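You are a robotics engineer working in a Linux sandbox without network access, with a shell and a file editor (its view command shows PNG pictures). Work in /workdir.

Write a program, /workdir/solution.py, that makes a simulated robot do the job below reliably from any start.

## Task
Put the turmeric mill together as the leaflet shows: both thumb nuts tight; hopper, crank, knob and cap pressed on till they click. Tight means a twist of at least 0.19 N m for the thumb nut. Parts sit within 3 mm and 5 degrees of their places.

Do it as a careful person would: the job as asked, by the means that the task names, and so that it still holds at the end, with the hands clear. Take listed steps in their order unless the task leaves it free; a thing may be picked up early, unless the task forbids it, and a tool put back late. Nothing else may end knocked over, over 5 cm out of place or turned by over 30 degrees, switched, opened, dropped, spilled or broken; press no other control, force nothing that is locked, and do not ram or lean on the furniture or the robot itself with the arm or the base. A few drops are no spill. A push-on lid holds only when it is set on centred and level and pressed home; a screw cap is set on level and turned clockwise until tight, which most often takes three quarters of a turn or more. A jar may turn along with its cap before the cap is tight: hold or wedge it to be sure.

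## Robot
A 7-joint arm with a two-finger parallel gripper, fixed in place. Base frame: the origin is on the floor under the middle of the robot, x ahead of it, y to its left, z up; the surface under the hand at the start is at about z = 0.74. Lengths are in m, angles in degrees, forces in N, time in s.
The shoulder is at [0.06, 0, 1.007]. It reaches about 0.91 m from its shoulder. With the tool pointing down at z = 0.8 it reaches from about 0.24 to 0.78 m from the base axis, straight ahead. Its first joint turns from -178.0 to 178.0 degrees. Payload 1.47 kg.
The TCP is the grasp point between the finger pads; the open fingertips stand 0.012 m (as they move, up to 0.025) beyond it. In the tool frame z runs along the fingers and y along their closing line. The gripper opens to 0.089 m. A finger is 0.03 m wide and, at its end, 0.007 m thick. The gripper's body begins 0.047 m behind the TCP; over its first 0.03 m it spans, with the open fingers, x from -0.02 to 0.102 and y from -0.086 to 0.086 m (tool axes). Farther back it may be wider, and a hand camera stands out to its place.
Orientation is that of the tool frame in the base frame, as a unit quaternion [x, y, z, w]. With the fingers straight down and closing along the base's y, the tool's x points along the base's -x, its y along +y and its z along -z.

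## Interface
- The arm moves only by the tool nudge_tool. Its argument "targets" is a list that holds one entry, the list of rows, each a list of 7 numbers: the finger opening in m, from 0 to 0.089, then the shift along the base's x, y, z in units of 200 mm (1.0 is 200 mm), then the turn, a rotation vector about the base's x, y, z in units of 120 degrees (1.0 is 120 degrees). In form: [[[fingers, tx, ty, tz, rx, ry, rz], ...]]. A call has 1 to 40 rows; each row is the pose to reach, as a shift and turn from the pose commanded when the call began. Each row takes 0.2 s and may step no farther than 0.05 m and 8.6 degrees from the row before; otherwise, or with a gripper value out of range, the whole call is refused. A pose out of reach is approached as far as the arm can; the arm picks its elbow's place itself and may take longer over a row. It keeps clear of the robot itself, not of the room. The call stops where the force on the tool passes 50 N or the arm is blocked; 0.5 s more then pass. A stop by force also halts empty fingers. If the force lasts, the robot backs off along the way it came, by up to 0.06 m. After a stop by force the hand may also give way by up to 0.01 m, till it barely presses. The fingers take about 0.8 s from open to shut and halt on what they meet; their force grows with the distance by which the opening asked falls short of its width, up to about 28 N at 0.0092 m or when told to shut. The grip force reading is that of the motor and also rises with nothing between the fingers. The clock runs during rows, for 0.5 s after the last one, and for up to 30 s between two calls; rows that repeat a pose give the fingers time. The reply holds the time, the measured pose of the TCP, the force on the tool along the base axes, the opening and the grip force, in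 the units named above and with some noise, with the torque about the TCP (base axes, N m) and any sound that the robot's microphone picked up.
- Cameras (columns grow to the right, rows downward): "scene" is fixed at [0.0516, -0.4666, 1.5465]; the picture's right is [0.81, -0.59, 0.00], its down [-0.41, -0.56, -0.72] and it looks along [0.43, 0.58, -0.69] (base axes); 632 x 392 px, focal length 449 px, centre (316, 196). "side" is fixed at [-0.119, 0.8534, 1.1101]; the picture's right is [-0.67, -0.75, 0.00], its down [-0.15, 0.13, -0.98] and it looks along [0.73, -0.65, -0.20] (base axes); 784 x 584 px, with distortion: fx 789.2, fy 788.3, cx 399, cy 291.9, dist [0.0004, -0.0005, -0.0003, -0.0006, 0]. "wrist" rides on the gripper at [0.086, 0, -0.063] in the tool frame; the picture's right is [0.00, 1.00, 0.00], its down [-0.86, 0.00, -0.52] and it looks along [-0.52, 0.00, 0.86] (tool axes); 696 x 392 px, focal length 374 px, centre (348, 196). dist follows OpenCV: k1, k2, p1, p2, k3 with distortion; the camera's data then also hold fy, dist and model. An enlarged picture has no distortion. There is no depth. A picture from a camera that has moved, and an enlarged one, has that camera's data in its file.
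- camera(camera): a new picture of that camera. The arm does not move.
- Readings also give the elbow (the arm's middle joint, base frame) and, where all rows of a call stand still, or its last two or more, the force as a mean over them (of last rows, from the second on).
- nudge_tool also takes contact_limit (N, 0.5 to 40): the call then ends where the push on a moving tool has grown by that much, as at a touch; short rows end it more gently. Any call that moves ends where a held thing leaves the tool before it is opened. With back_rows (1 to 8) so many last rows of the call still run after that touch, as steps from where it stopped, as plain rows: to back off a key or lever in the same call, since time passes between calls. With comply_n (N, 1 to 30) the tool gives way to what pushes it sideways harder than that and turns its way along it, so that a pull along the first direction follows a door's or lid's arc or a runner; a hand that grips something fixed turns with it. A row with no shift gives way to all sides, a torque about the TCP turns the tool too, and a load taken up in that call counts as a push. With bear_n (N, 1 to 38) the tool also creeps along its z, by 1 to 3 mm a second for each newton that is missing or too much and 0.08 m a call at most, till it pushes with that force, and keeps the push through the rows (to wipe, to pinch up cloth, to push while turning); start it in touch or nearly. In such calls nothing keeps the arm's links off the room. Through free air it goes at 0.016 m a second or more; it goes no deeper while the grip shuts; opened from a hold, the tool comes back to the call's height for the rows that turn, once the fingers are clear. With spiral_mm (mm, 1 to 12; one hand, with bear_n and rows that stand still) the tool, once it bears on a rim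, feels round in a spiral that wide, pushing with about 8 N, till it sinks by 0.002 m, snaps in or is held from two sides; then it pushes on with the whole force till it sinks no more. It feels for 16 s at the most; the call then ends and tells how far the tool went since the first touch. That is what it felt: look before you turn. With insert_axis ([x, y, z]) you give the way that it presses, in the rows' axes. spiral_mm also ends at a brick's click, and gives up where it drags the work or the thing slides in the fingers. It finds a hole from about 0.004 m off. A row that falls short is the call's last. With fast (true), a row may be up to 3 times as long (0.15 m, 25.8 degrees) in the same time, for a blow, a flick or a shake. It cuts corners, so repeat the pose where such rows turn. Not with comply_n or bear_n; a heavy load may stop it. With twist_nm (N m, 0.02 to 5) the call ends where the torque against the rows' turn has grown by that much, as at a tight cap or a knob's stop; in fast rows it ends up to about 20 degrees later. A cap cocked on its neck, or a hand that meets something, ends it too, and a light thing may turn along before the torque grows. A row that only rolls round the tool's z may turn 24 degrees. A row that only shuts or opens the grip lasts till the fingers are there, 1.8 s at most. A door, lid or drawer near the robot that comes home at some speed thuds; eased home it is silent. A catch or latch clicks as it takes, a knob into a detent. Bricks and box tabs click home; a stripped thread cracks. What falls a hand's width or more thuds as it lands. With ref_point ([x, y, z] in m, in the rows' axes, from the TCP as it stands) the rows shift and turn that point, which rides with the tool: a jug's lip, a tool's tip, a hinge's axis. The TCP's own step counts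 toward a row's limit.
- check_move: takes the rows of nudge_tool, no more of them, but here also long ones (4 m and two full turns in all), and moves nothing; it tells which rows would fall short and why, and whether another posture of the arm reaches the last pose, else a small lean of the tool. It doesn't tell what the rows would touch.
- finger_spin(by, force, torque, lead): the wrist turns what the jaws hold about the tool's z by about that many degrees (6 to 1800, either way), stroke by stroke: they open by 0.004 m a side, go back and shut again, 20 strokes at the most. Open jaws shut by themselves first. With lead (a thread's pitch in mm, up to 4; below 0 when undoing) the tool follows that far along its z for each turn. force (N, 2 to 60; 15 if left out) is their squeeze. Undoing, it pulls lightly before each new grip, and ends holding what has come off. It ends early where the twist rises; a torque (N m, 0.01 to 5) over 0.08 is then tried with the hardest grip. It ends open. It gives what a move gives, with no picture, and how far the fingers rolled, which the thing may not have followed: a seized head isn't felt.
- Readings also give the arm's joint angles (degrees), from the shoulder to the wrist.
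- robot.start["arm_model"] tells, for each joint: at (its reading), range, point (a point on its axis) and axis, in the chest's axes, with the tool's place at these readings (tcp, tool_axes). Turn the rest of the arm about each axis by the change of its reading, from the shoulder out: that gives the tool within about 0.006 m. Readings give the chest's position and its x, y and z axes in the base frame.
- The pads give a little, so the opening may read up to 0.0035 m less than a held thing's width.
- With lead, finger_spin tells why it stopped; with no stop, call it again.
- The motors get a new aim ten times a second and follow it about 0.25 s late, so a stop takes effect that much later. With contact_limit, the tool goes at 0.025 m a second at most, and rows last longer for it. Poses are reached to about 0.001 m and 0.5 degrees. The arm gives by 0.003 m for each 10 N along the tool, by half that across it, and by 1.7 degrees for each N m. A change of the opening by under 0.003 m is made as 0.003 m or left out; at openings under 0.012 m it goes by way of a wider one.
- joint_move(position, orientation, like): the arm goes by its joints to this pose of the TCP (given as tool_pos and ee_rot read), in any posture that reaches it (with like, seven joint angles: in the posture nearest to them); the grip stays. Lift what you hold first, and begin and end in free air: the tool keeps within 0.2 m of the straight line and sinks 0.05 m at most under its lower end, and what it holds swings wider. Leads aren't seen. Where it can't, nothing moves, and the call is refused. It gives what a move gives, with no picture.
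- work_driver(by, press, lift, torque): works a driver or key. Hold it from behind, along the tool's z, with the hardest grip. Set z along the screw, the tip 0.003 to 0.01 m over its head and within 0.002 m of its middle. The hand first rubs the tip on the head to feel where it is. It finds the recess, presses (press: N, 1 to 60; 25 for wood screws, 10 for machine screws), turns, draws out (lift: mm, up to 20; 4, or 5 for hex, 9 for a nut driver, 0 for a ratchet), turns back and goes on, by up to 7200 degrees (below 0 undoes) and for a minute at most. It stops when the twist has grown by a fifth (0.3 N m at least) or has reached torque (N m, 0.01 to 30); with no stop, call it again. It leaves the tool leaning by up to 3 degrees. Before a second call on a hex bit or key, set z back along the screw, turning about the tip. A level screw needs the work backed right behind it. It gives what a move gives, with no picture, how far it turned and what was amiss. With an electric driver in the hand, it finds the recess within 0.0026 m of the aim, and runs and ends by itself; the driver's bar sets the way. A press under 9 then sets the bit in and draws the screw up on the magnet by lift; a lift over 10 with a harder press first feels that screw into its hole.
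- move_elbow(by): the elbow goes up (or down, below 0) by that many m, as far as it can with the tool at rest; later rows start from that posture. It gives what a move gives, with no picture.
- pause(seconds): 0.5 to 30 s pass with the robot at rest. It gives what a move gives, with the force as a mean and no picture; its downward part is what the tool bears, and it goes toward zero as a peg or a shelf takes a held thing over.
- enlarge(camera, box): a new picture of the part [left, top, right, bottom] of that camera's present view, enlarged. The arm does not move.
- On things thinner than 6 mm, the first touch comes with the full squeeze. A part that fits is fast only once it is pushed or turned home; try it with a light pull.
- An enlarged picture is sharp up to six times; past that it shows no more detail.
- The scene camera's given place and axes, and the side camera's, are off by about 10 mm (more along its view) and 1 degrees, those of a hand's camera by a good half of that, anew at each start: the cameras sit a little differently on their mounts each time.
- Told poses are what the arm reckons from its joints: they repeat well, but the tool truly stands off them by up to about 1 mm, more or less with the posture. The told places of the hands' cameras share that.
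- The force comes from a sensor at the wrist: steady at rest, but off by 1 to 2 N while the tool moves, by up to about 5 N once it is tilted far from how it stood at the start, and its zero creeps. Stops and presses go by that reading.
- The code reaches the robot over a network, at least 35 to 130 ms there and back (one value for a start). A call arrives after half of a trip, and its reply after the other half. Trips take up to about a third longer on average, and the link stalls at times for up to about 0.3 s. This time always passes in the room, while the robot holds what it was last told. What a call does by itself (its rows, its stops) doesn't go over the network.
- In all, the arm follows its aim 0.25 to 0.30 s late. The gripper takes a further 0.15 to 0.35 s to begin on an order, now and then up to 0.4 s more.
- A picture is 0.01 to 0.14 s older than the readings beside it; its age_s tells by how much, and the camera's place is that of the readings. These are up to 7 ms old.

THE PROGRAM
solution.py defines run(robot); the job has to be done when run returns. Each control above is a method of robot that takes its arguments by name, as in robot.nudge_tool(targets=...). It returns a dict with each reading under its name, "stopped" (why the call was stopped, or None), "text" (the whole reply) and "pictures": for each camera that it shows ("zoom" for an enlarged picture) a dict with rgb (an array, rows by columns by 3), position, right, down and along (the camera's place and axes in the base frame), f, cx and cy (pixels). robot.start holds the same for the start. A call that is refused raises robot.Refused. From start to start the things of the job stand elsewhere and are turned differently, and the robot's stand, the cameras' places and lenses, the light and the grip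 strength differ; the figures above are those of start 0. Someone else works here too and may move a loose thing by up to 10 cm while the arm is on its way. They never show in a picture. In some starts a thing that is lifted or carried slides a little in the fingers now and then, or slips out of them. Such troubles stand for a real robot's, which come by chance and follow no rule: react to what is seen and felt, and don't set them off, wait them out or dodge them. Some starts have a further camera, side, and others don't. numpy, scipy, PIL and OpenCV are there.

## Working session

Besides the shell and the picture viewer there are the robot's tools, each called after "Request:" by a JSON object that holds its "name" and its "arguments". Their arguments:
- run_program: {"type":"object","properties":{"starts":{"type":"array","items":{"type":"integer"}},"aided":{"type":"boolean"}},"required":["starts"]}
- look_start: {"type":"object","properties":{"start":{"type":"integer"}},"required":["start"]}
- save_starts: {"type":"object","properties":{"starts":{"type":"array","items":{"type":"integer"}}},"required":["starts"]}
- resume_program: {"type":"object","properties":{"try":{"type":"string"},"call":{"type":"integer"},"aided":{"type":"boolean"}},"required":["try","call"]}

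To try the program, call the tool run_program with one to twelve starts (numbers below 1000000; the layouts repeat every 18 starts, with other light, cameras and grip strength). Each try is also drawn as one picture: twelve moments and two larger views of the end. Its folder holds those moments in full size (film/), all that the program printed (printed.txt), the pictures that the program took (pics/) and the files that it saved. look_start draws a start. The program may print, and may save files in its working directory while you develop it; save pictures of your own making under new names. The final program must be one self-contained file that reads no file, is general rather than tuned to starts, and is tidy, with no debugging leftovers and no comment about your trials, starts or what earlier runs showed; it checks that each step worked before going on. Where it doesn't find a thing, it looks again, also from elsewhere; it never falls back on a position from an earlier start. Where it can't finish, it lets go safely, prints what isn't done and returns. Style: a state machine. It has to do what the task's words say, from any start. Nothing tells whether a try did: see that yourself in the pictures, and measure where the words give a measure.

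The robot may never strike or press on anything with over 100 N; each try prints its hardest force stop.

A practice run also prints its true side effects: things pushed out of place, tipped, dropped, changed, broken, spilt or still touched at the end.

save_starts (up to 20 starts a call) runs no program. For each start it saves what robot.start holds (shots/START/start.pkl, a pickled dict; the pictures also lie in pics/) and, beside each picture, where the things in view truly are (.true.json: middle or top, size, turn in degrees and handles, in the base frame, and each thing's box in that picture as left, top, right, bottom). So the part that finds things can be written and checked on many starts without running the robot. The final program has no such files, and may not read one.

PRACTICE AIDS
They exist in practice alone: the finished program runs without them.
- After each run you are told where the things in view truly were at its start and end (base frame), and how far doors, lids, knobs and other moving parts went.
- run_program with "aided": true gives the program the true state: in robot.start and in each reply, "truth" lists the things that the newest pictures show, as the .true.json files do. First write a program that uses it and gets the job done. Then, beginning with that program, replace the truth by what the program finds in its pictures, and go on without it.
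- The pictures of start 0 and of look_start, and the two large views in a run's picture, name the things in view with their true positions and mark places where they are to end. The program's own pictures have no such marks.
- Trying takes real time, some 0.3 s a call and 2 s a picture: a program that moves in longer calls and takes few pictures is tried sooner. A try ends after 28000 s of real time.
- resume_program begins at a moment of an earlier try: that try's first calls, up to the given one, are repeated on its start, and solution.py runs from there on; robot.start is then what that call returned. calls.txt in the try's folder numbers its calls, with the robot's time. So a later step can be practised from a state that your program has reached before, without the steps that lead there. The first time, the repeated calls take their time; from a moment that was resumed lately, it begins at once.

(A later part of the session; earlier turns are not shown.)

```bash
cd /workdir && cat > solution.py <<'E'
import numpy as np
from PIL import Image
def run(robot):
    def z(cam,box,name):
        r=robot.enlarge(camera=cam,box=box)
        p=r['pictures']['zoom']
        print(name,p['rgb'].shape,{k:v for k,v in p.items() if k!='rgb'}, r['time_s'])
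        Image.fromarray(p['rgb']).save(name+'.png')
    z('side',[0,190,340,440],'leaf_all')
    z('side',[0,220,130,310],'leaf_a')
    z('side',[110,220,240,310],'leaf_b')
    z('side',[190,210,320,300],'leaf_c')
    z('side',[10,280,140,370],'leaf_d')
    z('side',[120,270,250,360],'leaf_e')
    z('side',[200,260,330,350],'leaf_f')
    z('side',[30,345,170,435],'leaf_g')
    z('side',[180,320,330,420],'leaf_h')
    z('side',[350,280,510,440],'mill')
    z('wrist',[190,220,310,340],'mill_w')
    print(r if 0 else '')
E
```

```text
(no output)
```

Request:
{"name": "run_program", "arguments": {"starts": [0]}}

```text
start 0: the program crashed; ended at 0 s after 1 calls; force stops 0; side effects: none; picture: runs/002_start0/film.png
truly, at the start (base frame, m): catch scoop middle [0.491, 0.313, 0.757], turned 116.0 degrees; six-sided ring burr middle [0.75, 0.221, 0.757], turned 54.0 degrees; mill spindle middle [0.64, 0.37, 0.808], turned -66.0 degrees; brass spacer middle [0.593, 0.512, 0.746], turned -42.0 degrees; cone burr middle [0.622, 0.242, 0.753], turned 93.0 degrees; feed auger middle [0.483, 0.004, 0.75], turned 173.0 degrees; bearing bridge middle [0.388, -0.062, 0.745], turned 84.0 degrees; flanged bush middle [0.431, -0.23, 0.749], turned 44.0 degrees; fineness ring middle [0.58, -0.215, 0.745], turned 170.0 degrees; brass hopper middle [0.799, 0.068, 0.762], turned 54.0 degrees; thumb nut middle [0.707, 0.135, 0.747], turned -96.0 degrees; thumb nut middle [0.569, -0.069, 0.747], turned 69.0 degrees; mill crank middle [0.496, 0.154, 0.752], turned -82.0 degrees; crank knob middle [0.553, 0.019, 0.753], turned -95.0 degrees; red spindle cap middle [0.714, -0.131, 0.747], turned 6.0 degrees
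truly, at the end (base frame, m): catch scoop middle [0.491, 0.313, 0.757], turned 116.0 degrees; six-sided ring burr middle [0.75, 0.221, 0.757], turned 54.0 degrees; mill spindle middle [0.64, 0.37, 0.808], turned -66.0 degrees; brass spacer middle [0.593, 0.512, 0.746], turned -42.0 degrees; cone burr middle [0.622, 0.242, 0.753], turned 93.0 degrees; feed auger middle [0.483, 0.004, 0.75], turned 173.0 degrees; bearing bridge middle [0.388, -0.062, 0.745], turned 84.0 degrees; flanged bush middle [0.431, -0.23, 0.749], turned 44.0 degrees; fineness ring middle [0.58, -0.215, 0.745], turned 170.0 degrees; brass hopper middle [0.799, 0.068, 0.762], turned 54.0 degrees; thumb nut middle [0.707, 0.135, 0.747], turned -96.0 degrees; thumb nut middle [0.569, -0.069, 0.747], turned 69.0 degrees; mill crank middle [0.496, 0.154, 0.752], turned -82.0 degrees; crank knob middle [0.553, 0.019, 0.753], turned -95.0 degrees; red spindle cap middle [0.714, -0.131, 0.747], turned 6.0 degrees
Traceback (most recent call last):
  File "solution.py", line 9, in run
    z('side',[0,190,340,440],'leaf_all')
    ~^^^^^^^^^^^^^^^^^^^^^^^^^^^^^^^^^^^
  File "solution.py", line 7, in z
    print(name,p['rgb'].shape,{k:v for k,v in p.items() if k!='rgb'}, r['time_s'])
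                                                                      ~^^^^^^^^^^
KeyError: 'time_s'
```

```bash
cd /workdir && sed -i "s/, r\['time_s'\])/, [k for k in r])/" solution.py && ls -R runs | head -30
```

```text
runs:
002_start0

runs/002_start0:
calls.txt
film
film.png
pics
printed.txt
solution.py

runs/002_start0/film:
00_0s.png
01_0s.png
02_0s.png
03_0s.png
04_0s.png
05_0s.png
06_0s.png
07_0s.png
08_0s.png
09_0s.png
10_0s.png
11_0s.png

runs/002_start0/pics:
000_scene.json
000_scene.png
000_side.json
000_side.png
```

Request:
{"name": "run_program", "arguments": {"starts": [0]}}

```text
start 0: the program ran to its end; ended at 4 s after 11 calls; force stops 0; side effects: none; picture: runs/003_start0/film.png
truly, at the start (base frame, m): catch scoop middle [0.491, 0.313, 0.757], turned 116.0 degrees; six-sided ring burr middle [0.75, 0.221, 0.757], turned 54.0 degrees; mill spindle middle [0.64, 0.37, 0.808], turned -66.0 degrees; brass spacer middle [0.593, 0.512, 0.746], turned -42.0 degrees; cone burr middle [0.622, 0.242, 0.753], turned 93.0 degrees; feed auger middle [0.483, 0.004, 0.75], turned 173.0 degrees; bearing bridge middle [0.388, -0.062, 0.745], turned 84.0 degrees; flanged bush middle [0.431, -0.23, 0.749], turned 44.0 degrees; fineness ring middle [0.58, -0.215, 0.745], turned 170.0 degrees; brass hopper middle [0.799, 0.068, 0.762], turned 54.0 degrees; thumb nut middle [0.707, 0.135, 0.747], turned -96.0 degrees; thumb nut middle [0.569, -0.069, 0.747], turned 69.0 degrees; mill crank middle [0.496, 0.154, 0.752], turned -82.0 degrees; crank knob middle [0.553, 0.019, 0.753], turned -95.0 degrees; red spindle cap middle [0.714, -0.131, 0.747], turned 6.0 degrees
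truly, at the end (base frame, m): catch scoop middle [0.491, 0.313, 0.757], turned 116.0 degrees; six-sided ring burr middle [0.75, 0.221, 0.757], turned 54.0 degrees; mill spindle middle [0.64, 0.37, 0.808], turned -66.0 degrees; brass spacer middle [0.593, 0.512, 0.746], turned -42.0 degrees; cone burr middle [0.622, 0.242, 0.753], turned 93.0 degrees; feed auger middle [0.483, 0.004, 0.75], turned 173.0 degrees; bearing bridge middle [0.388, -0.062, 0.745], turned 84.0 degrees; flanged bush middle [0.431, -0.23, 0.749], turned 44.0 degrees; fineness ring middle [0.58, -0.215, 0.745], turned 170.0 degrees; brass hopper middle [0.799, 0.068, 0.762], turned 54.0 degrees; thumb nut middle [0.707, 0.135, 0.747], turned -96.0 degrees; thumb nut middle [0.569, -0.069, 0.747], turned 69.0 degrees; mill crank middle [0.496, 0.154, 0.752], turned -82.0 degrees; crank knob middle [0.553, 0.019, 0.753], turned -95.0 degrees; red spindle cap middle [0.714, -0.131, 0.747], turned 6.0 degrees
, 'cy': 515.1, 'age_s': 0.09} ['stopped', 'text', '6.03 times; it has an f, cx and cy of its own', 'pictures']
leaf_d (585, 784, 3) {'position': array([-0.119 ,  0.8534,  1.1101]), 'right': array([-0.6668, -0.7452,  0.    ]), 'down': array([-0.1461,  0.1308, -0.9806]), 'along': array([ 0.7307, -0.6539, -0.1961]), 'f': 4768.6, 'cx': 2348.0, 'cy': 92.0, 'age_s': 0.088} ['stopped', 'text', '6.04 times; it has an f, cx and cy of its own', 'pictures']
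leaf_e (585, 784, 3) {'position': array([-0.119 ,  0.8534,  1.1101]), 'right': array([-0.6668, -0.7452,  0.    ]), 'down': array([-0.1461,  0.1308, -0.9806]), 'along': array([ 0.7307, -0.6539, -0.1961]), 'f': 4765.5, 'cx': 1683.3, 'cy': 152.5, 'age_s': 0.066} ['stopped', 'text', '6.04 times; it has an f, cx and cy of its own', 'pictures']
leaf_f (585, 784, 3) {'position': array([-0.119 ,  0.8534,  1.1101]), 'right': array([-0.6668, -0.7452,  0.    ]), 'down': array([-0.1461,  0.1308, -0.9806]), 'along': array([ 0.7307, -0.6539, -0.1961]), 'f': 4762.6, 'cx': 1200.4, 'cy': 213.1, 'age_s': 0.09} ['stopped', 'text', '6.03 times; it has an f, cx and cy of its own', 'pictures']
leaf_g (585, 784, 3) {'position': array([-0.119 ,  0.8534,  1.1101]), 'right': array([-0.6668, -0.7452,  0.    ]), 'down': array([-0.1461,  0.1308, -0.9806]), 'along': array([ 0.7307, -0.6539, -0.1961]), 'f': 4426.9, 'cx': 2067.9, 'cy': -258.5, 'age_s': 0.094} ['stopped', 'text', '5.61 times; it has an f, cx and cy of its own', 'pictures']
leaf_h (585, 784, 3) {'position': array([-0.119 ,  0.8534,  1.1101]), 'right': array([-0.6668, -0.7452,  0.    ]), 'down': array([-0.1461,  0.1308, -0.9806]), 'along': array([ 0.7307, -0.6539, -0.1961]), 'f': 4128.8, 'cx': 1145.0, 'cy': -116.9, 'age_s': 0.065} ['stopped', 'text', '5.23 times; it has an f, cx and cy of its own', 'pictures']
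mill (585, 784, 3) {'position': array([-0.119 ,  0.8534,  1.1101]), 'right': array([-0.6668, -0.7452,  0.    ]), 'down': array([-0.1461,  0.1308, -0.9806]), 'along': array([ 0.7307, -0.6539, -0.1961]), 'f': 2880.9, 'cx': 278.6, 'cy': 43.4, 'age_s': 0.069} ['stopped', 'text', '3.65 times; it has an f, cx and cy of its own', 'pictures']
mill_w (392, 696, 3) {'position': array([0.2245, 0.2627, 1.2168]), 'right': array([ 7.0e-04,  1.0e+00, -1.9e-03]), 'down': array([8.540e-01, 4.000e-04, 5.203e-01]), 'along': array([ 0.5203, -0.002 , -0.854 ]), 'f': 1220.9, 'cx': 668.1, 'cy': -78.4, 'age_s': 0.086} ['stopped', 'text', '3.27 times; it has an f, cx and cy of its own', 'pictures']
```

```bash
cd /workdir && ls runs/003_start0 runs/003_start0/pics; cat runs/003_start0/calls.txt; head -c 1500 runs/003_start0/printed.txt
```

```text
runs/003_start0:
calls.txt
film
film.png
leaf_a.png
leaf_all.png
leaf_b.png
leaf_c.png
leaf_d.png
leaf_e.png
leaf_f.png
leaf_g.png
leaf_h.png
mill.png
mill_w.png
pics
printed.txt
solution.py

runs/003_start0/pics:
000_scene.json
000_scene.png
000_side.json
000_side.png
000_wrist.json
000_wrist.png
001_zoom.json
001_zoom.png
002_zoom.json
002_zoom.png
003_zoom.json
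003_zoom.png
004_zoom.json
004_zoom.png
005_zoom.json
005_zoom.png
006_zoom.json
006_zoom.png
007_zoom.json
007_zoom.png
008_zoom.json
008_zoom.png
009_zoom.json
009_zoom.png
010_zoom.json
010_zoom.png
011_zoom.json
011_zoom.png
1 0.1 s enlarge
2 0.5 s enlarge
3 0.9 s enlarge
4 1.3 s enlarge
5 1.7 s enlarge
6 2.1 s enlarge
7 2.5 s enlarge
8 3.0 s enlarge
9 3.3 s enlarge
10 3.7 s enlarge
11 4.1 s enlarge
leaf_all (585, 784, 3) {'position': array([-0.119 ,  0.8534,  1.1101]), 'right': array([-0.6668, -0.7452,  0.    ]), 'down': array([-0.1461,  0.1308, -0.9806]), 'along': array([ 0.7307, -0.6539, -0.1961]), 'f': 1821.9, 'cx': 920.1, 'cy': 238.9, 'age_s': 0.094} ['stopped', 'text', '2.31 times; it has an f, cx and cy of its own', 'pictures']
leaf_a (585, 784, 3) {'position': array([-0.119 ,  0.8534,  1.1101]), 'right': array([-0.6668, -0.7452,  0.    ]), 'down': array([-0.1461,  0.1308, -0.9806]), 'along': array([ 0.7307, -0.6539, -0.1961]), 'f': 4765.5, 'cx': 2406.9, 'cy': 454.6, 'age_s': 0.065} ['stopped', 'text', '6.04 times; it has an f, cx and cy of its own', 'pictures']
leaf_b (585, 784, 3) {'position': array([-0.119 ,  0.8534,  1.1101]), 'right': array([-0.6668, -0.7452,  0.    ]), 'down': array([-0.1461,  0.1308, -0.9806]), 'along': array([ 0.7307, -0.6539, -0.1961]), 'f': 4762.6, 'cx': 1742.7, 'cy': 454.7, 'age_s': 0.066} ['stopped', 'text', '6.03 times; it has an f, cx and cy of its own', 'pictures']
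leaf_c (585, 784, 3) {'position': array([-0.119 ,  0.8534,  1.1101]), 'right': array([-0.6668, -0.7452,  0.    ]), 'down': array([-0.1461,  0.1308, -0.9806]), 'along': array([ 0.7307, -0.6539, -0.1961]), 'f': 4762.6, 'cx': 1260.3, 'cy': 515.1, 'age_s': 0.09} ['stopped', 'text', '6.03 times; it has an f, cx and cy of its own', 'pictures']
leaf_d (585, 784, 3) {'position': array([-0.119 ,  0.8534,  1.1101]), 'right': array([-0.6668, -0.7452,  0.    ]), 'down': array([-0.146
```

View /workdir/runs/003_start0/leaf_all.png

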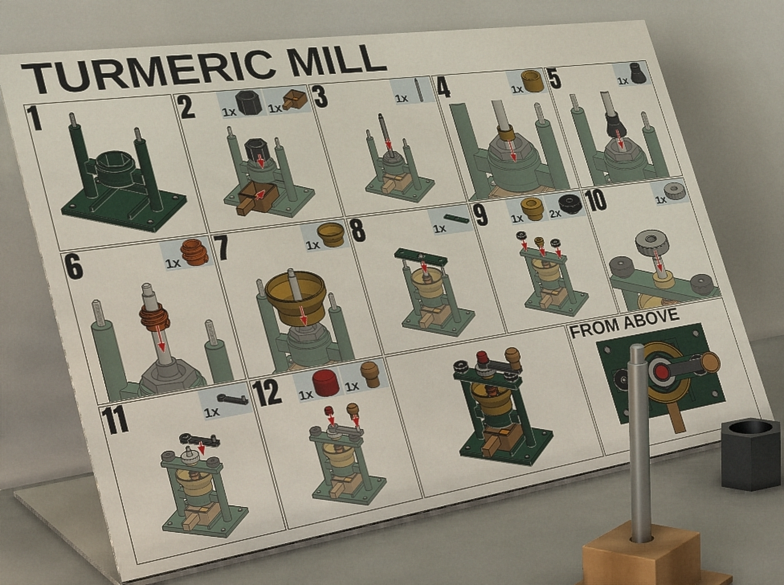

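View /workdir/runs/003_start0/mill.png

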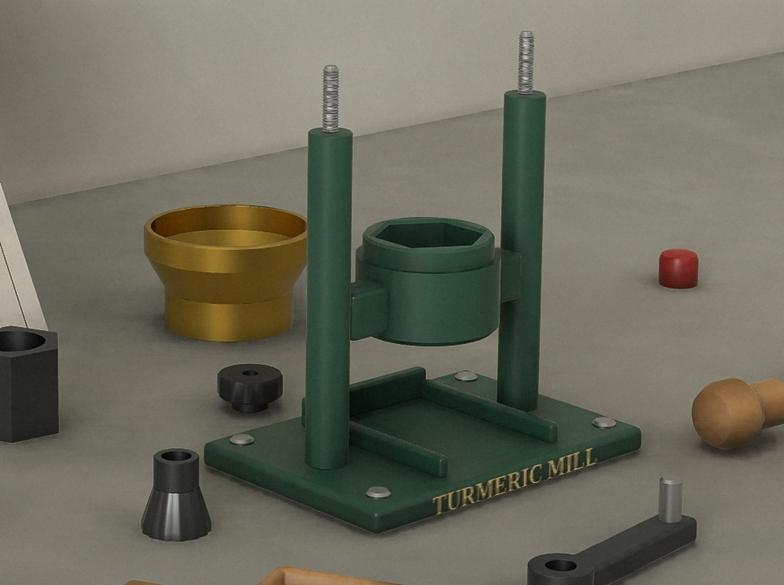

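View /workdir/runs/003_start0/mill_w.png

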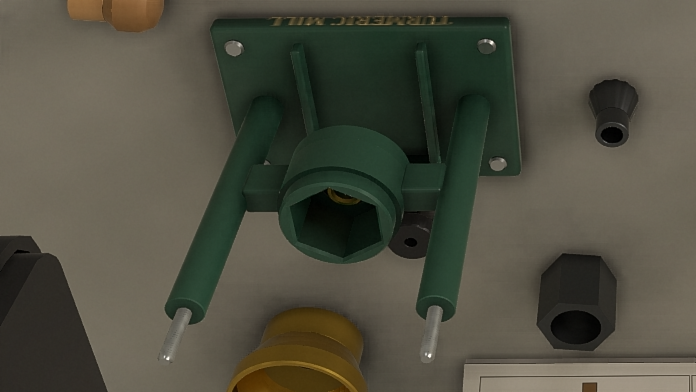

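```bash
cd /workdir && python3 - <<'E'
from PIL import Image
import json
W,H=632,392
for k in range(3):
    im=Image.new('RGB',(W*2,H*3))
    for i in range(6):
        im.paste(Image.open(f'shots/{k*6+i}/pics/000_scene.png').resize((W,H)),((i%2)*W,(i//2)*H))
    im.save(f'pics/scenes{k}.png')
for s in range(18):
    for c in ['scene','wrist']:
        d=json.load(open(f'shots/{s}/pics/000_{c}.json'));print(s,c,Image.open(f'shots/{s}/pics/000_{c}.png').size,d)
E
```

```text
0 scene (632, 392) {'position': [0.0516, -0.4666, 1.5465], 'right': [0.8068, -0.5908, 0.0], 'down': [-0.4079, -0.5571, -0.7234], 'along': [0.4274, 0.5836, -0.6904], 'f': 449.2, 'cx': 316.0, 'cy': 196.0, 'age_s': 0.065}
0 wrist (696, 392) {'position': [0.2245, 0.2627, 1.2168], 'right': [0.0009, 1.0, -0.0019], 'down': [0.854, 0.0002, 0.5204], 'along': [0.5204, -0.0021, -0.854], 'f': 373.8, 'cx': 348.0, 'cy': 196.0, 'age_s': 0.07}
1 scene (632, 392) {'position': [0.1083, 0.6018, 1.7537], 'right': [-0.7042, -0.71, 0.0], 'down': [-0.5942, 0.5893, -0.5473], 'along': [0.3886, -0.3854, -0.8369], 'f': 526.6, 'cx': 316.0, 'cy': 196.0, 'age_s': 0.039}
1 wrist (696, 392) {'position': [0.3312, 0.1052, 1.2202], 'right': [-0.0006, 1.0, -0.0007], 'down': [0.8559, 0.0009, 0.5171], 'along': [0.5171, -0.0003, -0.8559], 'f': 373.8, 'cx': 348.0, 'cy': 196.0, 'age_s': 0.037}
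2 scene (632, 392) {'position': [0.3626, 0.5829, 1.7159], 'right': [-0.9009, -0.4339, 0.0], 'down': [-0.3591, 0.7455, -0.5616], 'along': [0.2437, -0.5059, -0.8274], 'f': 453.6, 'cx': 316.0, 'cy': 196.0, 'age_s': 0.09}
2 wrist (696, 392) {'position': [0.3031, -0.04, 1.1463], 'right': [0.0025, 1.0, 0.0005], 'down': [0.8553, -0.0023, 0.5182], 'along': [0.5182, -0.0009, -0.8552], 'f': 373.8, 'cx': 348.0, 'cy': 196.0, 'age_s': 0.041}
3 scene (632, 392) {'position': [0.1586, 0.6444, 1.4978], 'right': [-0.7821, -0.6231, 0.0], 'down': [-0.4107, 0.5154, -0.7521], 'along': [0.4687, -0.5883, -0.659], 'f': 460.4, 'cx': 316.0, 'cy': 196.0, 'age_s': 0.054}
3 wrist (696, 392) {'position': [0.2816, 0.1376, 1.2109], 'right': [-0.0002, 1.0, 0.0009], 'down': [0.8558, -0.0003, 0.5173], 'along': [0.5173, 0.001, -0.8558], 'f': 373.8, 'cx': 348.0, 'cy': 196.0, 'age_s': 0.023}
4 scene (632, 392) {'position': [0.0543, -0.6028, 1.5878], 'right': [0.6915, -0.7224, 0.0], 'down': [-0.467, -0.447, -0.7629], 'along': [0.5511, 0.5276, -0.6465], 'f': 538.5, 'cx': 316.0, 'cy': 196.0, 'age_s': 0.048}
4 wrist (696, 392) {'position': [0.3227, 0.1456, 1.1915], 'right': [0.0024, 1.0, -0.0016], 'down': [0.8551, -0.0012, 0.5186], 'along': [0.5186, -0.0026, -0.8551], 'f': 373.8, 'cx': 348.0, 'cy': 196.0, 'age_s': 0.028}
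5 scene (632, 392) {'position': [0.1068, 0.7328, 1.4926], 'right': [-0.8113, -0.5846, 0.0], 'down': [-0.3322, 0.461, -0.8229], 'along': [0.4811, -0.6676, -0.5682], 'f': 538.5, 'cx': 316.0, 'cy': 196.0, 'age_s': 0.11}
5 wrist (696, 392) {'position': [0.3882, -0.1327, 1.1549], 'right': [0.0003, 1.0, -0.0003], 'down': [0.8563, -0.0001, 0.5165], 'along': [0.5165, -0.0004, -0.8563], 'f': 373.8, 'cx': 348.0, 'cy': 196.0, 'age_s': 0.047}
6 scene (632, 392) {'position': [0.3293, 0.6558, 1.6033], 'right': [-0.9254, -0.379, 0.0], 'down': [-0.297, 0.725, -0.6215], 'along': [0.2356, -0.5751, -0.7834], 'f': 434.4, 'cx': 316.0, 'cy': 196.0, 'age_s': 0.069}
6 wrist (696, 392) {'position': [0.2417, 0.2101, 1.2019], 'right': [0.0013, 1.0, -0.0019], 'down': [0.8563, -0.0002, 0.5165], 'along': [0.5165, -0.0023, -0.8563], 'f': 373.8, 'cx': 348.0, 'cy': 196.0, 'age_s': 0.082}
7 scene (632, 392) {'position': [0.0812, -0.3468, 1.7381], 'right': [0.6403, -0.7682, 0.0], 'down': [-0.6334, -0.5279, -0.5658], 'along': [0.4346, 0.3622, -0.8246], 'f': 435.1, 'cx': 316.0, 'cy': 196.0, 'age_s': 0.075}
7 wrist (696, 392) {'position': [0.2931, 0.3545, 1.182], 'right': [-0.002, 1.0, -0.0006], 'down': [0.856, 0.002, 0.517], 'along': [0.517, 0.0005, -0.856], 'f': 373.8, 'cx': 348.0, 'cy': 196.0, 'age_s': 0.025}
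8 scene (632, 392) {'position': [0.1156, -0.6462, 1.466], 'right': [0.8794, -0.4761, 0.0], 'down': [-0.3042, -0.5619, -0.7692], 'along': [0.3662, 0.6765, -0.639], 'f': 417.2, 'cx': 316.0, 'cy': 196.0, 'age_s': 0.115}
8 wrist (696, 392) {'position': [0.3042, 0.1004, 1.1171], 'right': [-0.0028, 1.0, -0.0029], 'down': [0.8544, 0.004, 0.5197], 'along': [0.5197, -0.0011, -0.8544], 'f': 373.8, 'cx': 348.0, 'cy': 196.0, 'age_s': 0.103}
9 scene (632, 392) {'position': [0.0293, 0.7927, 1.4925], 'right': [-0.73, -0.6834, 0.0], 'down': [-0.4119, 0.44, -0.798], 'along': [0.5453, -0.5825, -0.6027], 'f': 491.0, 'cx': 316.0, 'cy': 196.0, 'age_s': 0.052}
9 wrist (696, 392) {'position': [0.3508, -0.1827, 1.1374], 'right': [-0.001, 1.0, -0.0013], 'down': [0.8552, 0.0015, 0.5184], 'along': [0.5184, -0.0005, -0.8552], 'f': 373.8, 'cx': 348.0, 'cy': 196.0, 'age_s': 0.032}
10 scene (632, 392) {'position': [0.1599, -0.8233, 1.5165], 'right': [0.8859, -0.4639, 0.0], 'down': [-0.3021, -0.5769, -0.7589], 'along': [0.3521, 0.6723, -0.6512], 'f': 439.5, 'cx': 316.0, 'cy': 196.0, 'age_s': 0.095}
10 wrist (696, 392) {'position': [0.3548, 0.0791, 1.1453], 'right': [0.0014, 1.0, 0.0019], 'down': [0.8564, -0.0022, 0.5163], 'along': [0.5163, 0.0009, -0.8564], 'f': 373.8, 'cx': 348.0, 'cy': 196.0, 'age_s': 0.044}
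11 scene (632, 392) {'position': [0.2087, 0.8126, 1.4916], 'right': [-0.8759, -0.4825, 0.0], 'down': [-0.2993, 0.5433, -0.7844], 'along': [0.3785, -0.687, -0.6203], 'f': 508.8, 'cx': 316.0, 'cy': 196.0, 'age_s': 0.075}
11 wrist (696, 392) {'position': [0.3, 0.0656, 1.1698], 'right': [0.0017, 1.0, 0.0023], 'down': [0.8573, -0.0026, 0.5148], 'along': [0.5149, 0.0011, -0.8573], 'f': 373.8, 'cx': 348.0, 'cy': 196.0, 'age_s': 0.039}
12 scene (632, 392) {'position': [0.1179, 0.5599, 1.6657], 'right': [-0.6416, -0.767, 0.0], 'down': [-0.6515, 0.545, -0.5277], 'along': [0.4048, -0.3386, -0.8494], 'f': 410.1, 'cx': 316.0, 'cy': 196.0, 'age_s': 0.07}
12 wrist (696, 392) {'position': [0.3133, -0.0942, 1.1975], 'right': [0.0002, 1.0, -0.0001], 'down': [0.8559, -0.0002, 0.5171], 'along': [0.5171, -0.0002, -0.8559], 'f': 373.8, 'cx': 348.0, 'cy': 196.0, 'age_s': 0.068}
13 scene (632, 392) {'position': [0.0872, 1.027, 1.605], 'right': [-0.8791, -0.4766, 0.0], 'down': [-0.2769, 0.5107, -0.814], 'along': [0.388, -0.7155, -0.5809], 'f': 538.5, 'cx': 316.0, 'cy': 196.0, 'age_s': 0.024}
13 wrist (696, 392) {'position': [0.3298, -0.0012, 1.2183], 'right': [0.0013, 1.0, -0.0011], 'down': [0.8551, -0.0005, 0.5186], 'along': [0.5186, -0.0016, -0.8551], 'f': 373.8, 'cx': 348.0, 'cy': 196.0, 'age_s': 0.026}
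14 scene (632, 392) {'position': [0.0267, 0.705, 1.5172], 'right': [-0.7159, -0.6982, 0.0], 'down': [-0.4409, 0.452, -0.7754], 'along': [0.5414, -0.5551, -0.6315], 'f': 490.2, 'cx': 316.0, 'cy': 196.0, 'age_s': 0.049}
14 wrist (696, 392) {'position': [0.2837, -0.0018, 1.1954], 'right': [0.0038, 1.0, 0.0012], 'down': [0.856, -0.0038, 0.5171], 'along': [0.5171, -0.001, -0.856], 'f': 373.8, 'cx': 348.0, 'cy': 196.0, 'age_s': 0.03}
15 scene (632, 392) {'position': [0.4698, 0.9471, 1.4759], 'right': [-0.9809, -0.1943, 0.0], 'down': [-0.1213, 0.612, -0.7815], 'along': [0.1519, -0.7666, -0.6239], 'f': 505.9, 'cx': 316.0, 'cy': 196.0, 'age_s': 0.111}
15 wrist (696, 392) {'position': [0.306, 0.1414, 1.211], 'right': [-0.0001, 1.0, -0.0007], 'down': [0.856, 0.0004, 0.5168], 'along': [0.5168, -0.0004, -0.856], 'f': 373.8, 'cx': 348.0, 'cy': 196.0, 'age_s': 0.04}
16 scene (632, 392) {'position': [0.2945, 0.7987, 1.4231], 'right': [-0.9117, -0.411, 0.0], 'down': [-0.2317, 0.5139, -0.8259], 'along': [0.3394, -0.753, -0.5637], 'f': 507.7, 'cx': 316.0, 'cy': 196.0, 'age_s': 0.094}
16 wrist (696, 392) {'position': [0.2874, 0.0157, 1.184], 'right': [0.0031, 1.0, 0.0017], 'down': [0.8556, -0.0036, 0.5176], 'along': [0.5176, -0.0002, -0.8556], 'f': 373.8, 'cx': 348.0, 'cy': 196.0, 'age_s': 0.082}
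17 scene (632, 392) {'position': [0.1488, -0.6714, 1.567], 'right': [0.9074, -0.4203, 0.0], 'down': [-0.285, -0.6153, -0.7349], 'along': [0.3089, 0.6669, -0.6781], 'f': 508.8, 'cx': 316.0, 'cy': 196.0, 'age_s': 0.049}
17 wrist (696, 392) {'position': [0.3002, 0.2542, 1.169], 'right': [0.0014, 1.0, -0.001], 'down': [0.8545, -0.0007, 0.5196], 'along': [0.5196, -0.0016, -0.8545], 'f': 373.8, 'cx': 348.0, 'cy': 196.0, 'age_s': 0.018}
```

View /workdir/pics/scenes0.png

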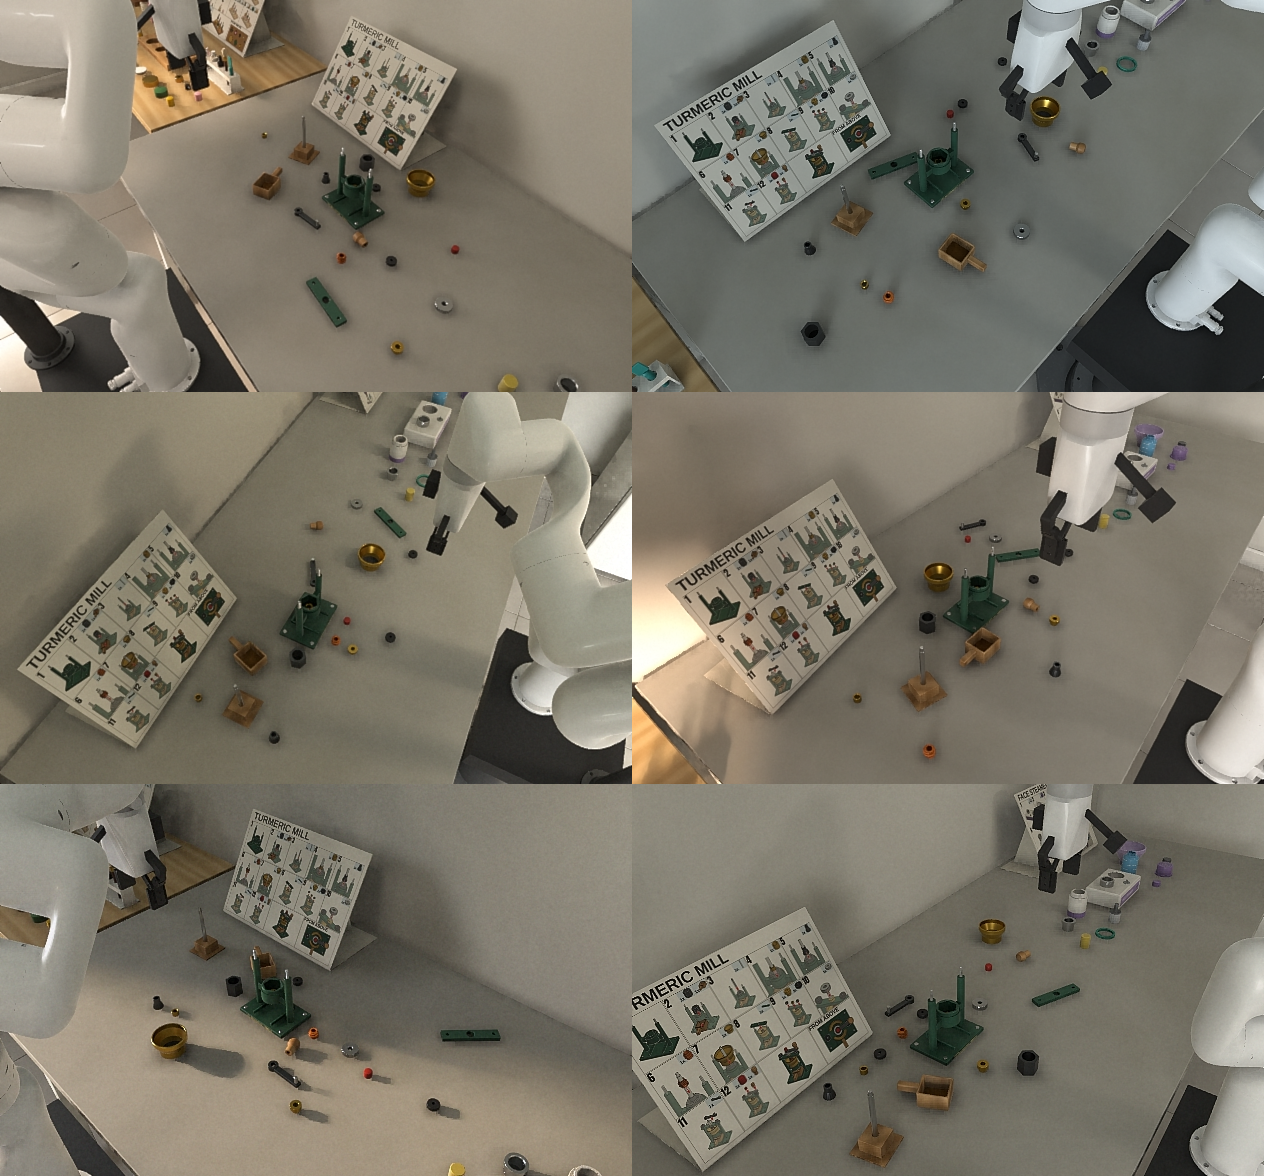

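View /workdir/pics/scenes1.png

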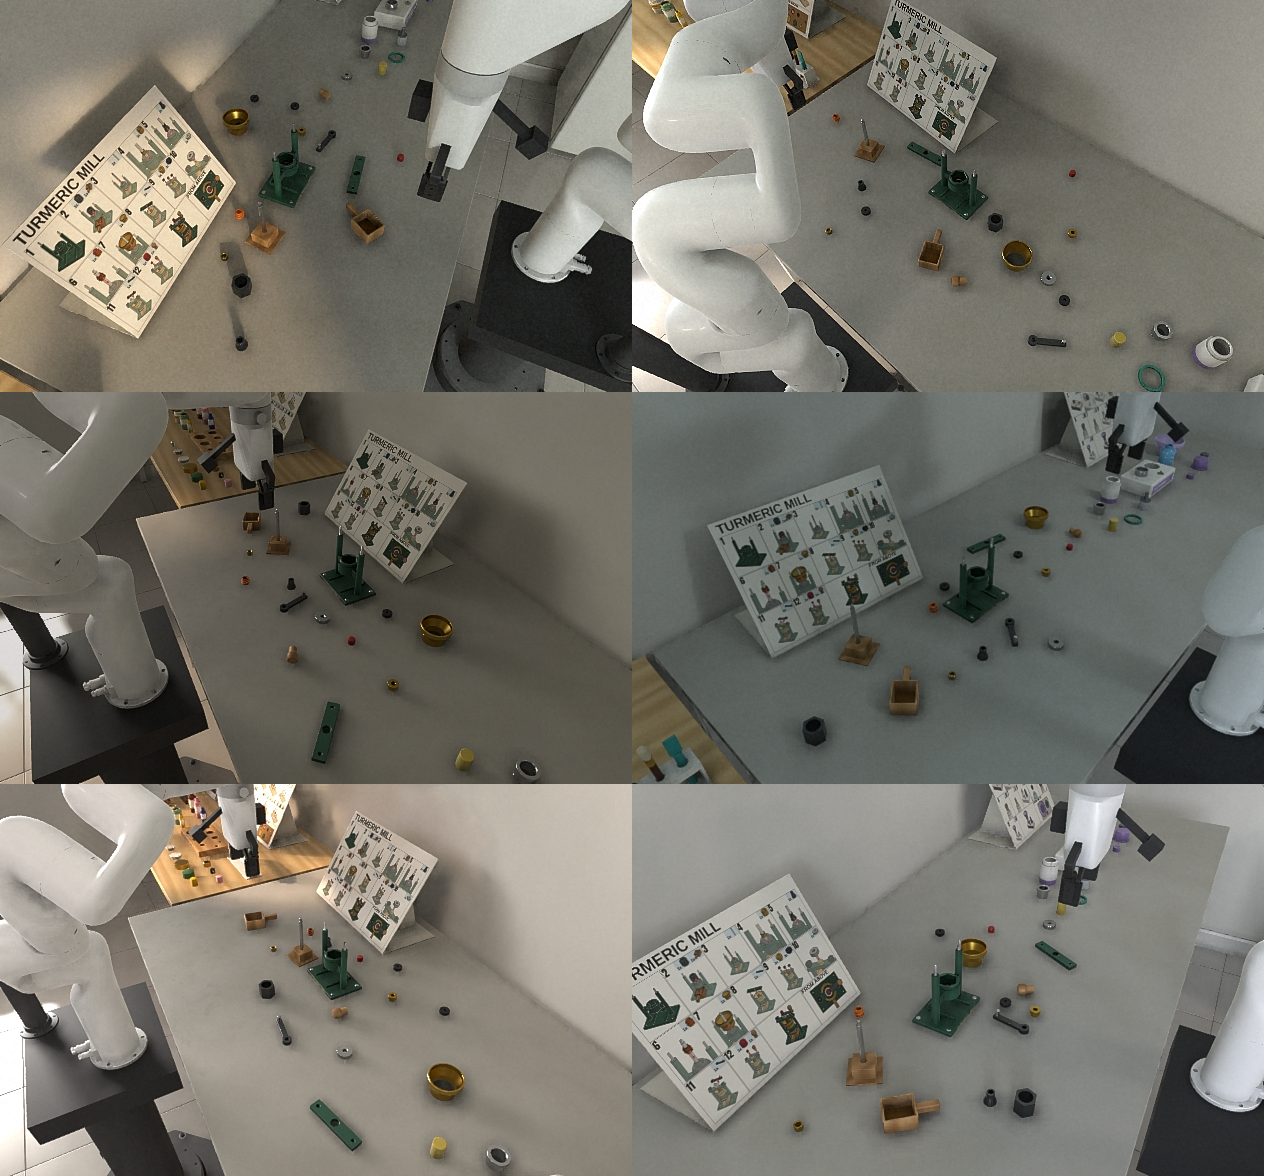

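View /workdir/pics/scenes2.png

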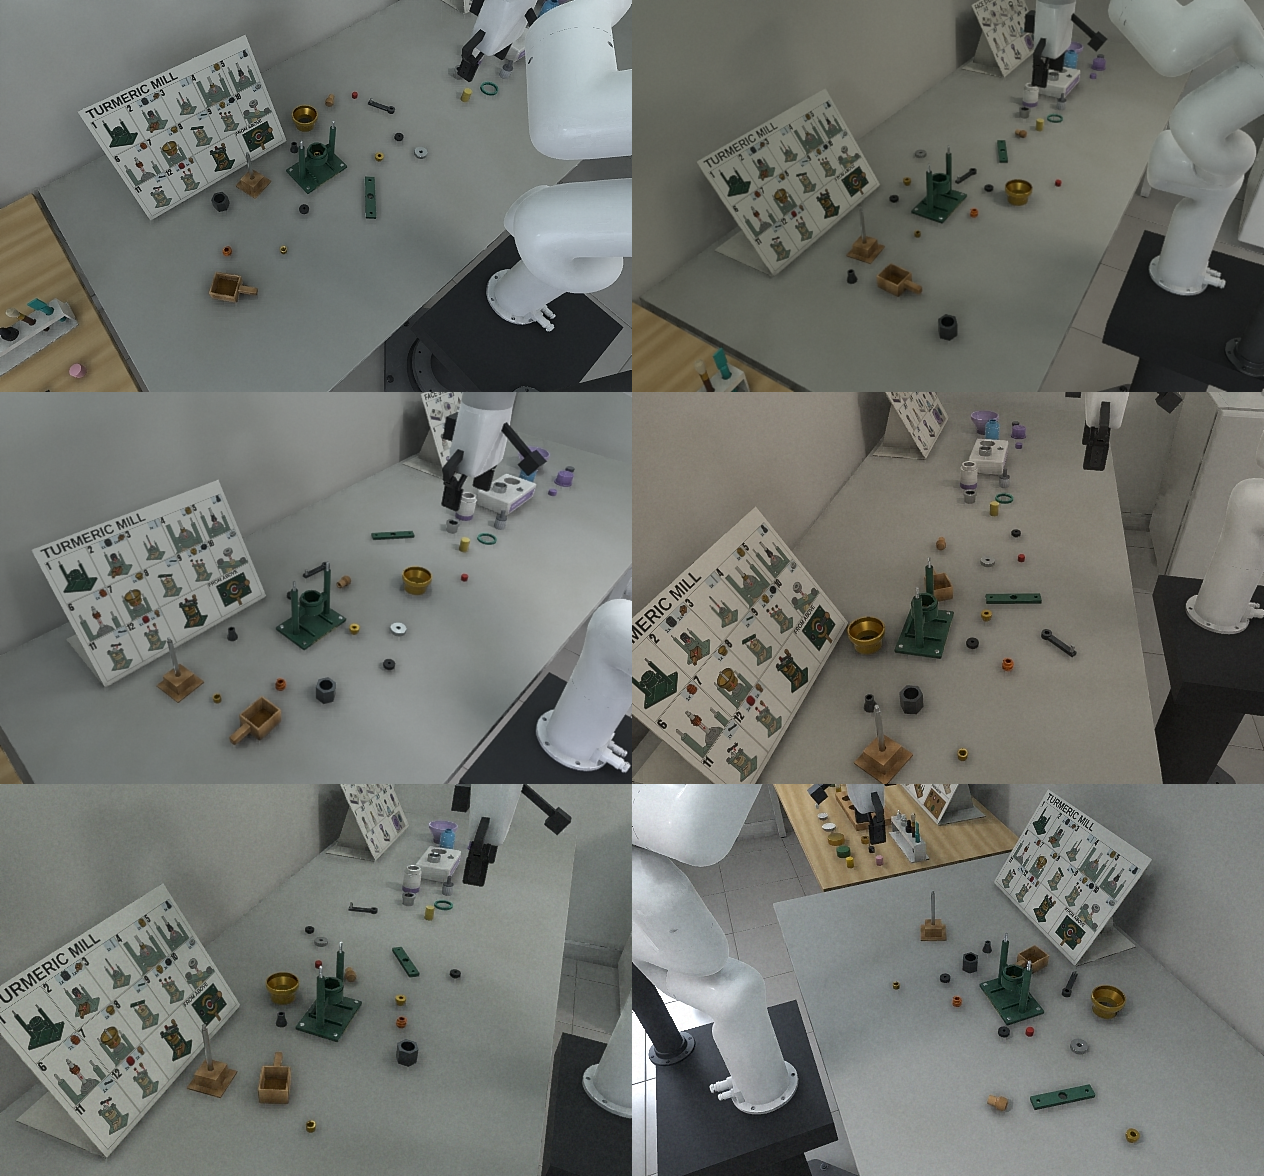

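```bash
mkdir -p /workdir/dev && cd /workdir && cat > dev/lib0.py <<'E'
import numpy as np, math, time
from scipy.spatial.transform import Rotation as Rot
from PIL import Image
DOWN=np.diag([-1.,1.,-1.])
def rz(a): return Rot.from_euler('z',a,degrees=True).as_matrix()
def ry(a): return Rot.from_euler('y',a,degrees=True).as_matrix()
def rx(a): return Rot.from_euler('x',a,degrees=True).as_matrix()
def ori(yaw=0,lean=0): return rz(yaw)@ry(-lean)@DOWN
CAMP=np.array([0.086,0,-0.063]); CAMA=np.array([-0.5173,0,0.8558])
class Arm:
    def __init__(s,robot):
        s.r=robot; s.last=robot.start; s.take(robot.start); s.p=s.mp.copy(); s.R=s.mR.copy(); s.g=min(0.089,robot.start['grip_width'])
    def take(s,r):
        s.last=r; s.mp=np.array(r['tool_pos']); s.mR=Rot.from_quat(r['ee_rot']).as_matrix()
    def rows(s,poses,**kw):
        rows=[[float(g),*((p-s.p)/0.2),*(Rot.from_matrix(R@s.R.T).as_rotvec(degrees=True)/120)] for p,R,g in poses]
        r=s.r.nudge_tool(targets=[[[float(x) for x in row] for row in rows]],**kw); s.take(r)
        s.p,s.R,s.g=poses[-1]
        if r['stopped'] or 'bear_n' in kw or 'comply_n' in kw: s.p=s.mp.copy(); s.R=s.mR.copy()
        return r
    def go(s,p=None,R=None,g=None,step=0.045,astep=8,hold=0,**kw):
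        p=s.p if p is None else np.array(p,float); R=s.R if R is None else R; g=s.g if g is None else g
        rv=Rot.from_matrix(R@s.R.T).as_rotvec(degrees=True)
        n=max(1,math.ceil(np.linalg.norm(p-s.p)/step),math.ceil(np.linalg.norm(rv)/astep))
        P=[(s.p+(p-s.p)*k/n,Rot.from_rotvec(rv*k/n,degrees=True).as_matrix()@s.R,g) for k in range(1,n+1)]+[(p,R,g)]*hold
        for i in range(0,len(P),40):
            r=s.rows(P[i:i+40],**kw)
            if r['stopped']: print('STOP',r['stopped']); break
        return r
    def aim(s,target,dist,yaw,lean):
        R=ori(yaw,lean); return np.array(target)-dist*R@CAMA-R@CAMP,R
    def zoom(s,pt,size,name=None,cam=None):
        c=s.mp+s.mR@CAMP; d=s.mR.T@(np.array(pt)-c)
        z=d@CAMA; u=348+373.8*d[1]/z; v=196+373.8*(d@np.array([-0.8558,0,-0.5173]))/z
        h=max(373.8*size/z/2,196/6); w=h*696/392
        r=s.r.enlarge(camera='wrist',box=[int(max(0,u-w)),int(max(0,v-h)),int(min(696,u+w)),int(min(392,v+h))])
        p=r['pictures']['zoom']
        if name: Image.fromarray(p['rgb']).save(name+'.png')
        return p
E
cat > solution.py <<'E'
import sys; sys.path.insert(0,'/workdir/dev')
from lib0 import *
def run(robot):
    a=Arm(robot)
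    print(robot.start['truth'] if 'truth' in robot.start else None)
    t=time.time()
    r=a.go([0.6,0.3,1.0],ori(0,25))
    print(time.time()-t,r['text'],list(r['pictures']), [k for k in r])
    t=time.time()
    r=robot.camera(camera='wrist'); print(time.time()-t,r['text'])
    Image.fromarray(r['pictures']['wrist']['rgb']).save('leaf.png')
    for i in range(4):
        for j in range(3):
            t=time.time()
            r=robot.enlarge(camera='wrist',box=[i*160,j*120,i*160+216,j*120+122]); print(time.time()-t)
            Image.fromarray(r['pictures']['zoom']['rgb']).save(f'leaf_{i}{j}.png')
    print(r['text'])
E
```

```text
(no output)
```

Request:
{"name": "run_program", "arguments": {"starts": [0], "aided": true}}

```text
start 0: the program ran to its end; ended at 6 s after 14 calls; force stops 0; side effects: none; picture: runs/004_start0/film.png
truly, at the start (base frame, m): catch scoop middle [0.491, 0.313, 0.757], turned 116.0 degrees; six-sided ring burr middle [0.75, 0.221, 0.757], turned 54.0 degrees; mill spindle middle [0.64, 0.37, 0.808], turned -66.0 degrees; brass spacer middle [0.593, 0.512, 0.746], turned -42.0 degrees; cone burr middle [0.622, 0.242, 0.753], turned 93.0 degrees; feed auger middle [0.483, 0.004, 0.75], turned 173.0 degrees; bearing bridge middle [0.388, -0.062, 0.745], turned 84.0 degrees; flanged bush middle [0.431, -0.23, 0.749], turned 44.0 degrees; fineness ring middle [0.58, -0.215, 0.745], turned 170.0 degrees; brass hopper middle [0.799, 0.068, 0.762], turned 54.0 degrees; thumb nut middle [0.707, 0.135, 0.747], turned -96.0 degrees; thumb nut middle [0.569, -0.069, 0.747], turned 69.0 degrees; mill crank middle [0.496, 0.154, 0.752], turned -82.0 degrees; crank knob middle [0.553, 0.019, 0.753], turned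 -95.0 degrees; red spindle cap middle [0.714, -0.131, 0.747], turned 6.0 degrees
truly, at the end (base frame, m): catch scoop middle [0.491, 0.313, 0.757], turned 116.0 degrees; six-sided ring burr middle [0.75, 0.221, 0.757], turned 54.0 degrees; mill spindle middle [0.64, 0.37, 0.808], turned -66.0 degrees; brass spacer middle [0.593, 0.512, 0.746], turned -42.0 degrees; cone burr middle [0.622, 0.242, 0.753], turned 93.0 degrees; feed auger middle [0.483, 0.004, 0.75], turned 173.0 degrees; bearing bridge middle [0.388, -0.062, 0.745], turned 84.0 degrees; flanged bush middle [0.431, -0.23, 0.749], turned 44.0 degrees; fineness ring middle [0.58, -0.215, 0.745], turned 170.0 degrees; brass hopper middle [0.799, 0.068, 0.762], turned 54.0 degrees; thumb nut middle [0.707, 0.135, 0.747], turned -96.0 degrees; thumb nut middle [0.569, -0.069, 0.747], turned 69.0 degrees; mill crank middle [0.496, 0.154, 0.752], turned -82.0 degrees; crank knob middle [0.553, 0.019, 0.753], turned -95.0 degrees; red spindle cap middle [0.714, -0.131, 0.747], turned 6.0 degrees; spindle holder middle [0.64, 0.37, 0.755], turned -66.0 degrees
], 'size': [0.025, 0.025, 0.027], 'yaw': 93.0, 'tilt': 0, 'foot_top_z': [0.74, 0.767]}, {'name': 'feed auger', 'centre': [0.483, 0.004, 0.75], 'size': [0.021, 0.021, 0.02], 'yaw': 173.0, 'tilt': 0, 'foot_top_z': [0.74, 0.76]}, {'name': 'bearing bridge', 'centre': [0.388, -0.062, 0.745], 'size': [0.124, 0.026, 0.01], 'yaw': 84.0, 'tilt': 0, 'foot_top_z': [0.74, 0.75]}, {'name': 'flanged bush', 'centre': [0.431, -0.23, 0.749], 'size': [0.023, 0.023, 0.018], 'yaw': 44.0, 'tilt': 0, 'foot_top_z': [0.74, 0.758]}, {'name': 'fineness ring', 'centre': [0.58, -0.215, 0.745], 'size': [0.036, 0.036, 0.011], 'yaw': 170.0, 'tilt': 0, 'foot_top_z': [0.74, 0.751]},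 {'name': 'brass hopper', 'centre': [0.799, 0.068, 0.762], 'size': [0.074, 0.074, 0.044], 'yaw': 54.0, 'tilt': 0, 'foot_top_z': [0.74, 0.784]}, {'name': 'thumb nut', 'centre': [0.707, 0.135, 0.747], 'size': [0.026, 0.026, 0.014], 'yaw': -96.0, 'tilt': 0, 'foot_top_z': [0.74, 0.754]}, {'name': 'thumb nut', 'centre': [0.569, -0.069, 0.747], 'size': [0.026, 0.026, 0.014], 'yaw': 69.0, 'tilt': 0, 'foot_top_z': [0.74, 0.754]}, {'name': 'mill crank', 'centre': [0.496, 0.154, 0.752], 'size': [0.085, 0.022, 0.024], 'yaw': -82.0, 'tilt': 0, 'foot_top_z': [0.74, 0.764]}, {'name': 'crank knob', 'centre': [0.553, 0.019, 0.753], 'size': [0.026, 0.026, 0.038], 'yaw': -95.0, 'tilt': 90, 'foot_top_z': [0.74, 0.766]}, {'name': 'red spindle cap', 'centre': [0.714, -0.131, 0.747], 'size': [0.018, 0.018, 0.015], 'yaw': 6.0, 'tilt': 0, 'foot_top_z': [0.74, 0.755]}]
1.2711143493652344 time_s: 2.4
tool_pos: [0.5995, 0.3002, 0.9997]
ee_rot: [-0.001, 0.977, -0.001, 0.214]
wrist_force: [0.3, 0.2, 0.4]
moment: [-0.02, 0.05, 0.0]
grip_width: 0.0888
finger_force: 0.2
joint angles: [35.5, 13.0, -3.1, 102.9, -17.8, 44.4, -136.9]
elbow: [0.1569, 0.066, 1.2809]
joints allow a turn about the tool's z of: [360.0, -40.0]
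chest position: [-0.0001, -0.0001, 1.0068]
chest axes: [[1.0, 0.0, 0.0], [0.0, 1.0, 0.0], [0.0, 0.0, 1.0]] [] ['stopped', 'text', 'time_s', 'tool_pos', 'ee_rot', 'wrist_force', 'moment', 'grip_width', 'finger_force', 'joint angles', 'elbow', "joints allow a turn about the tool's z of", 'chest position', 'chest axes', 'truth', 'pictures']
0.7166996002197266 taken
0.8858578205108643
0.7581310272216797
0.6476376056671143
0.6792018413543701
0.6481730937957764
0.634502649307251
0.580725908279419
0.6012327671051025
0.6033504009246826
0.6235425472259521
0.6073474884033203
0.5973973274230957
3.21 times; it has an f, cx and cy of its own
```

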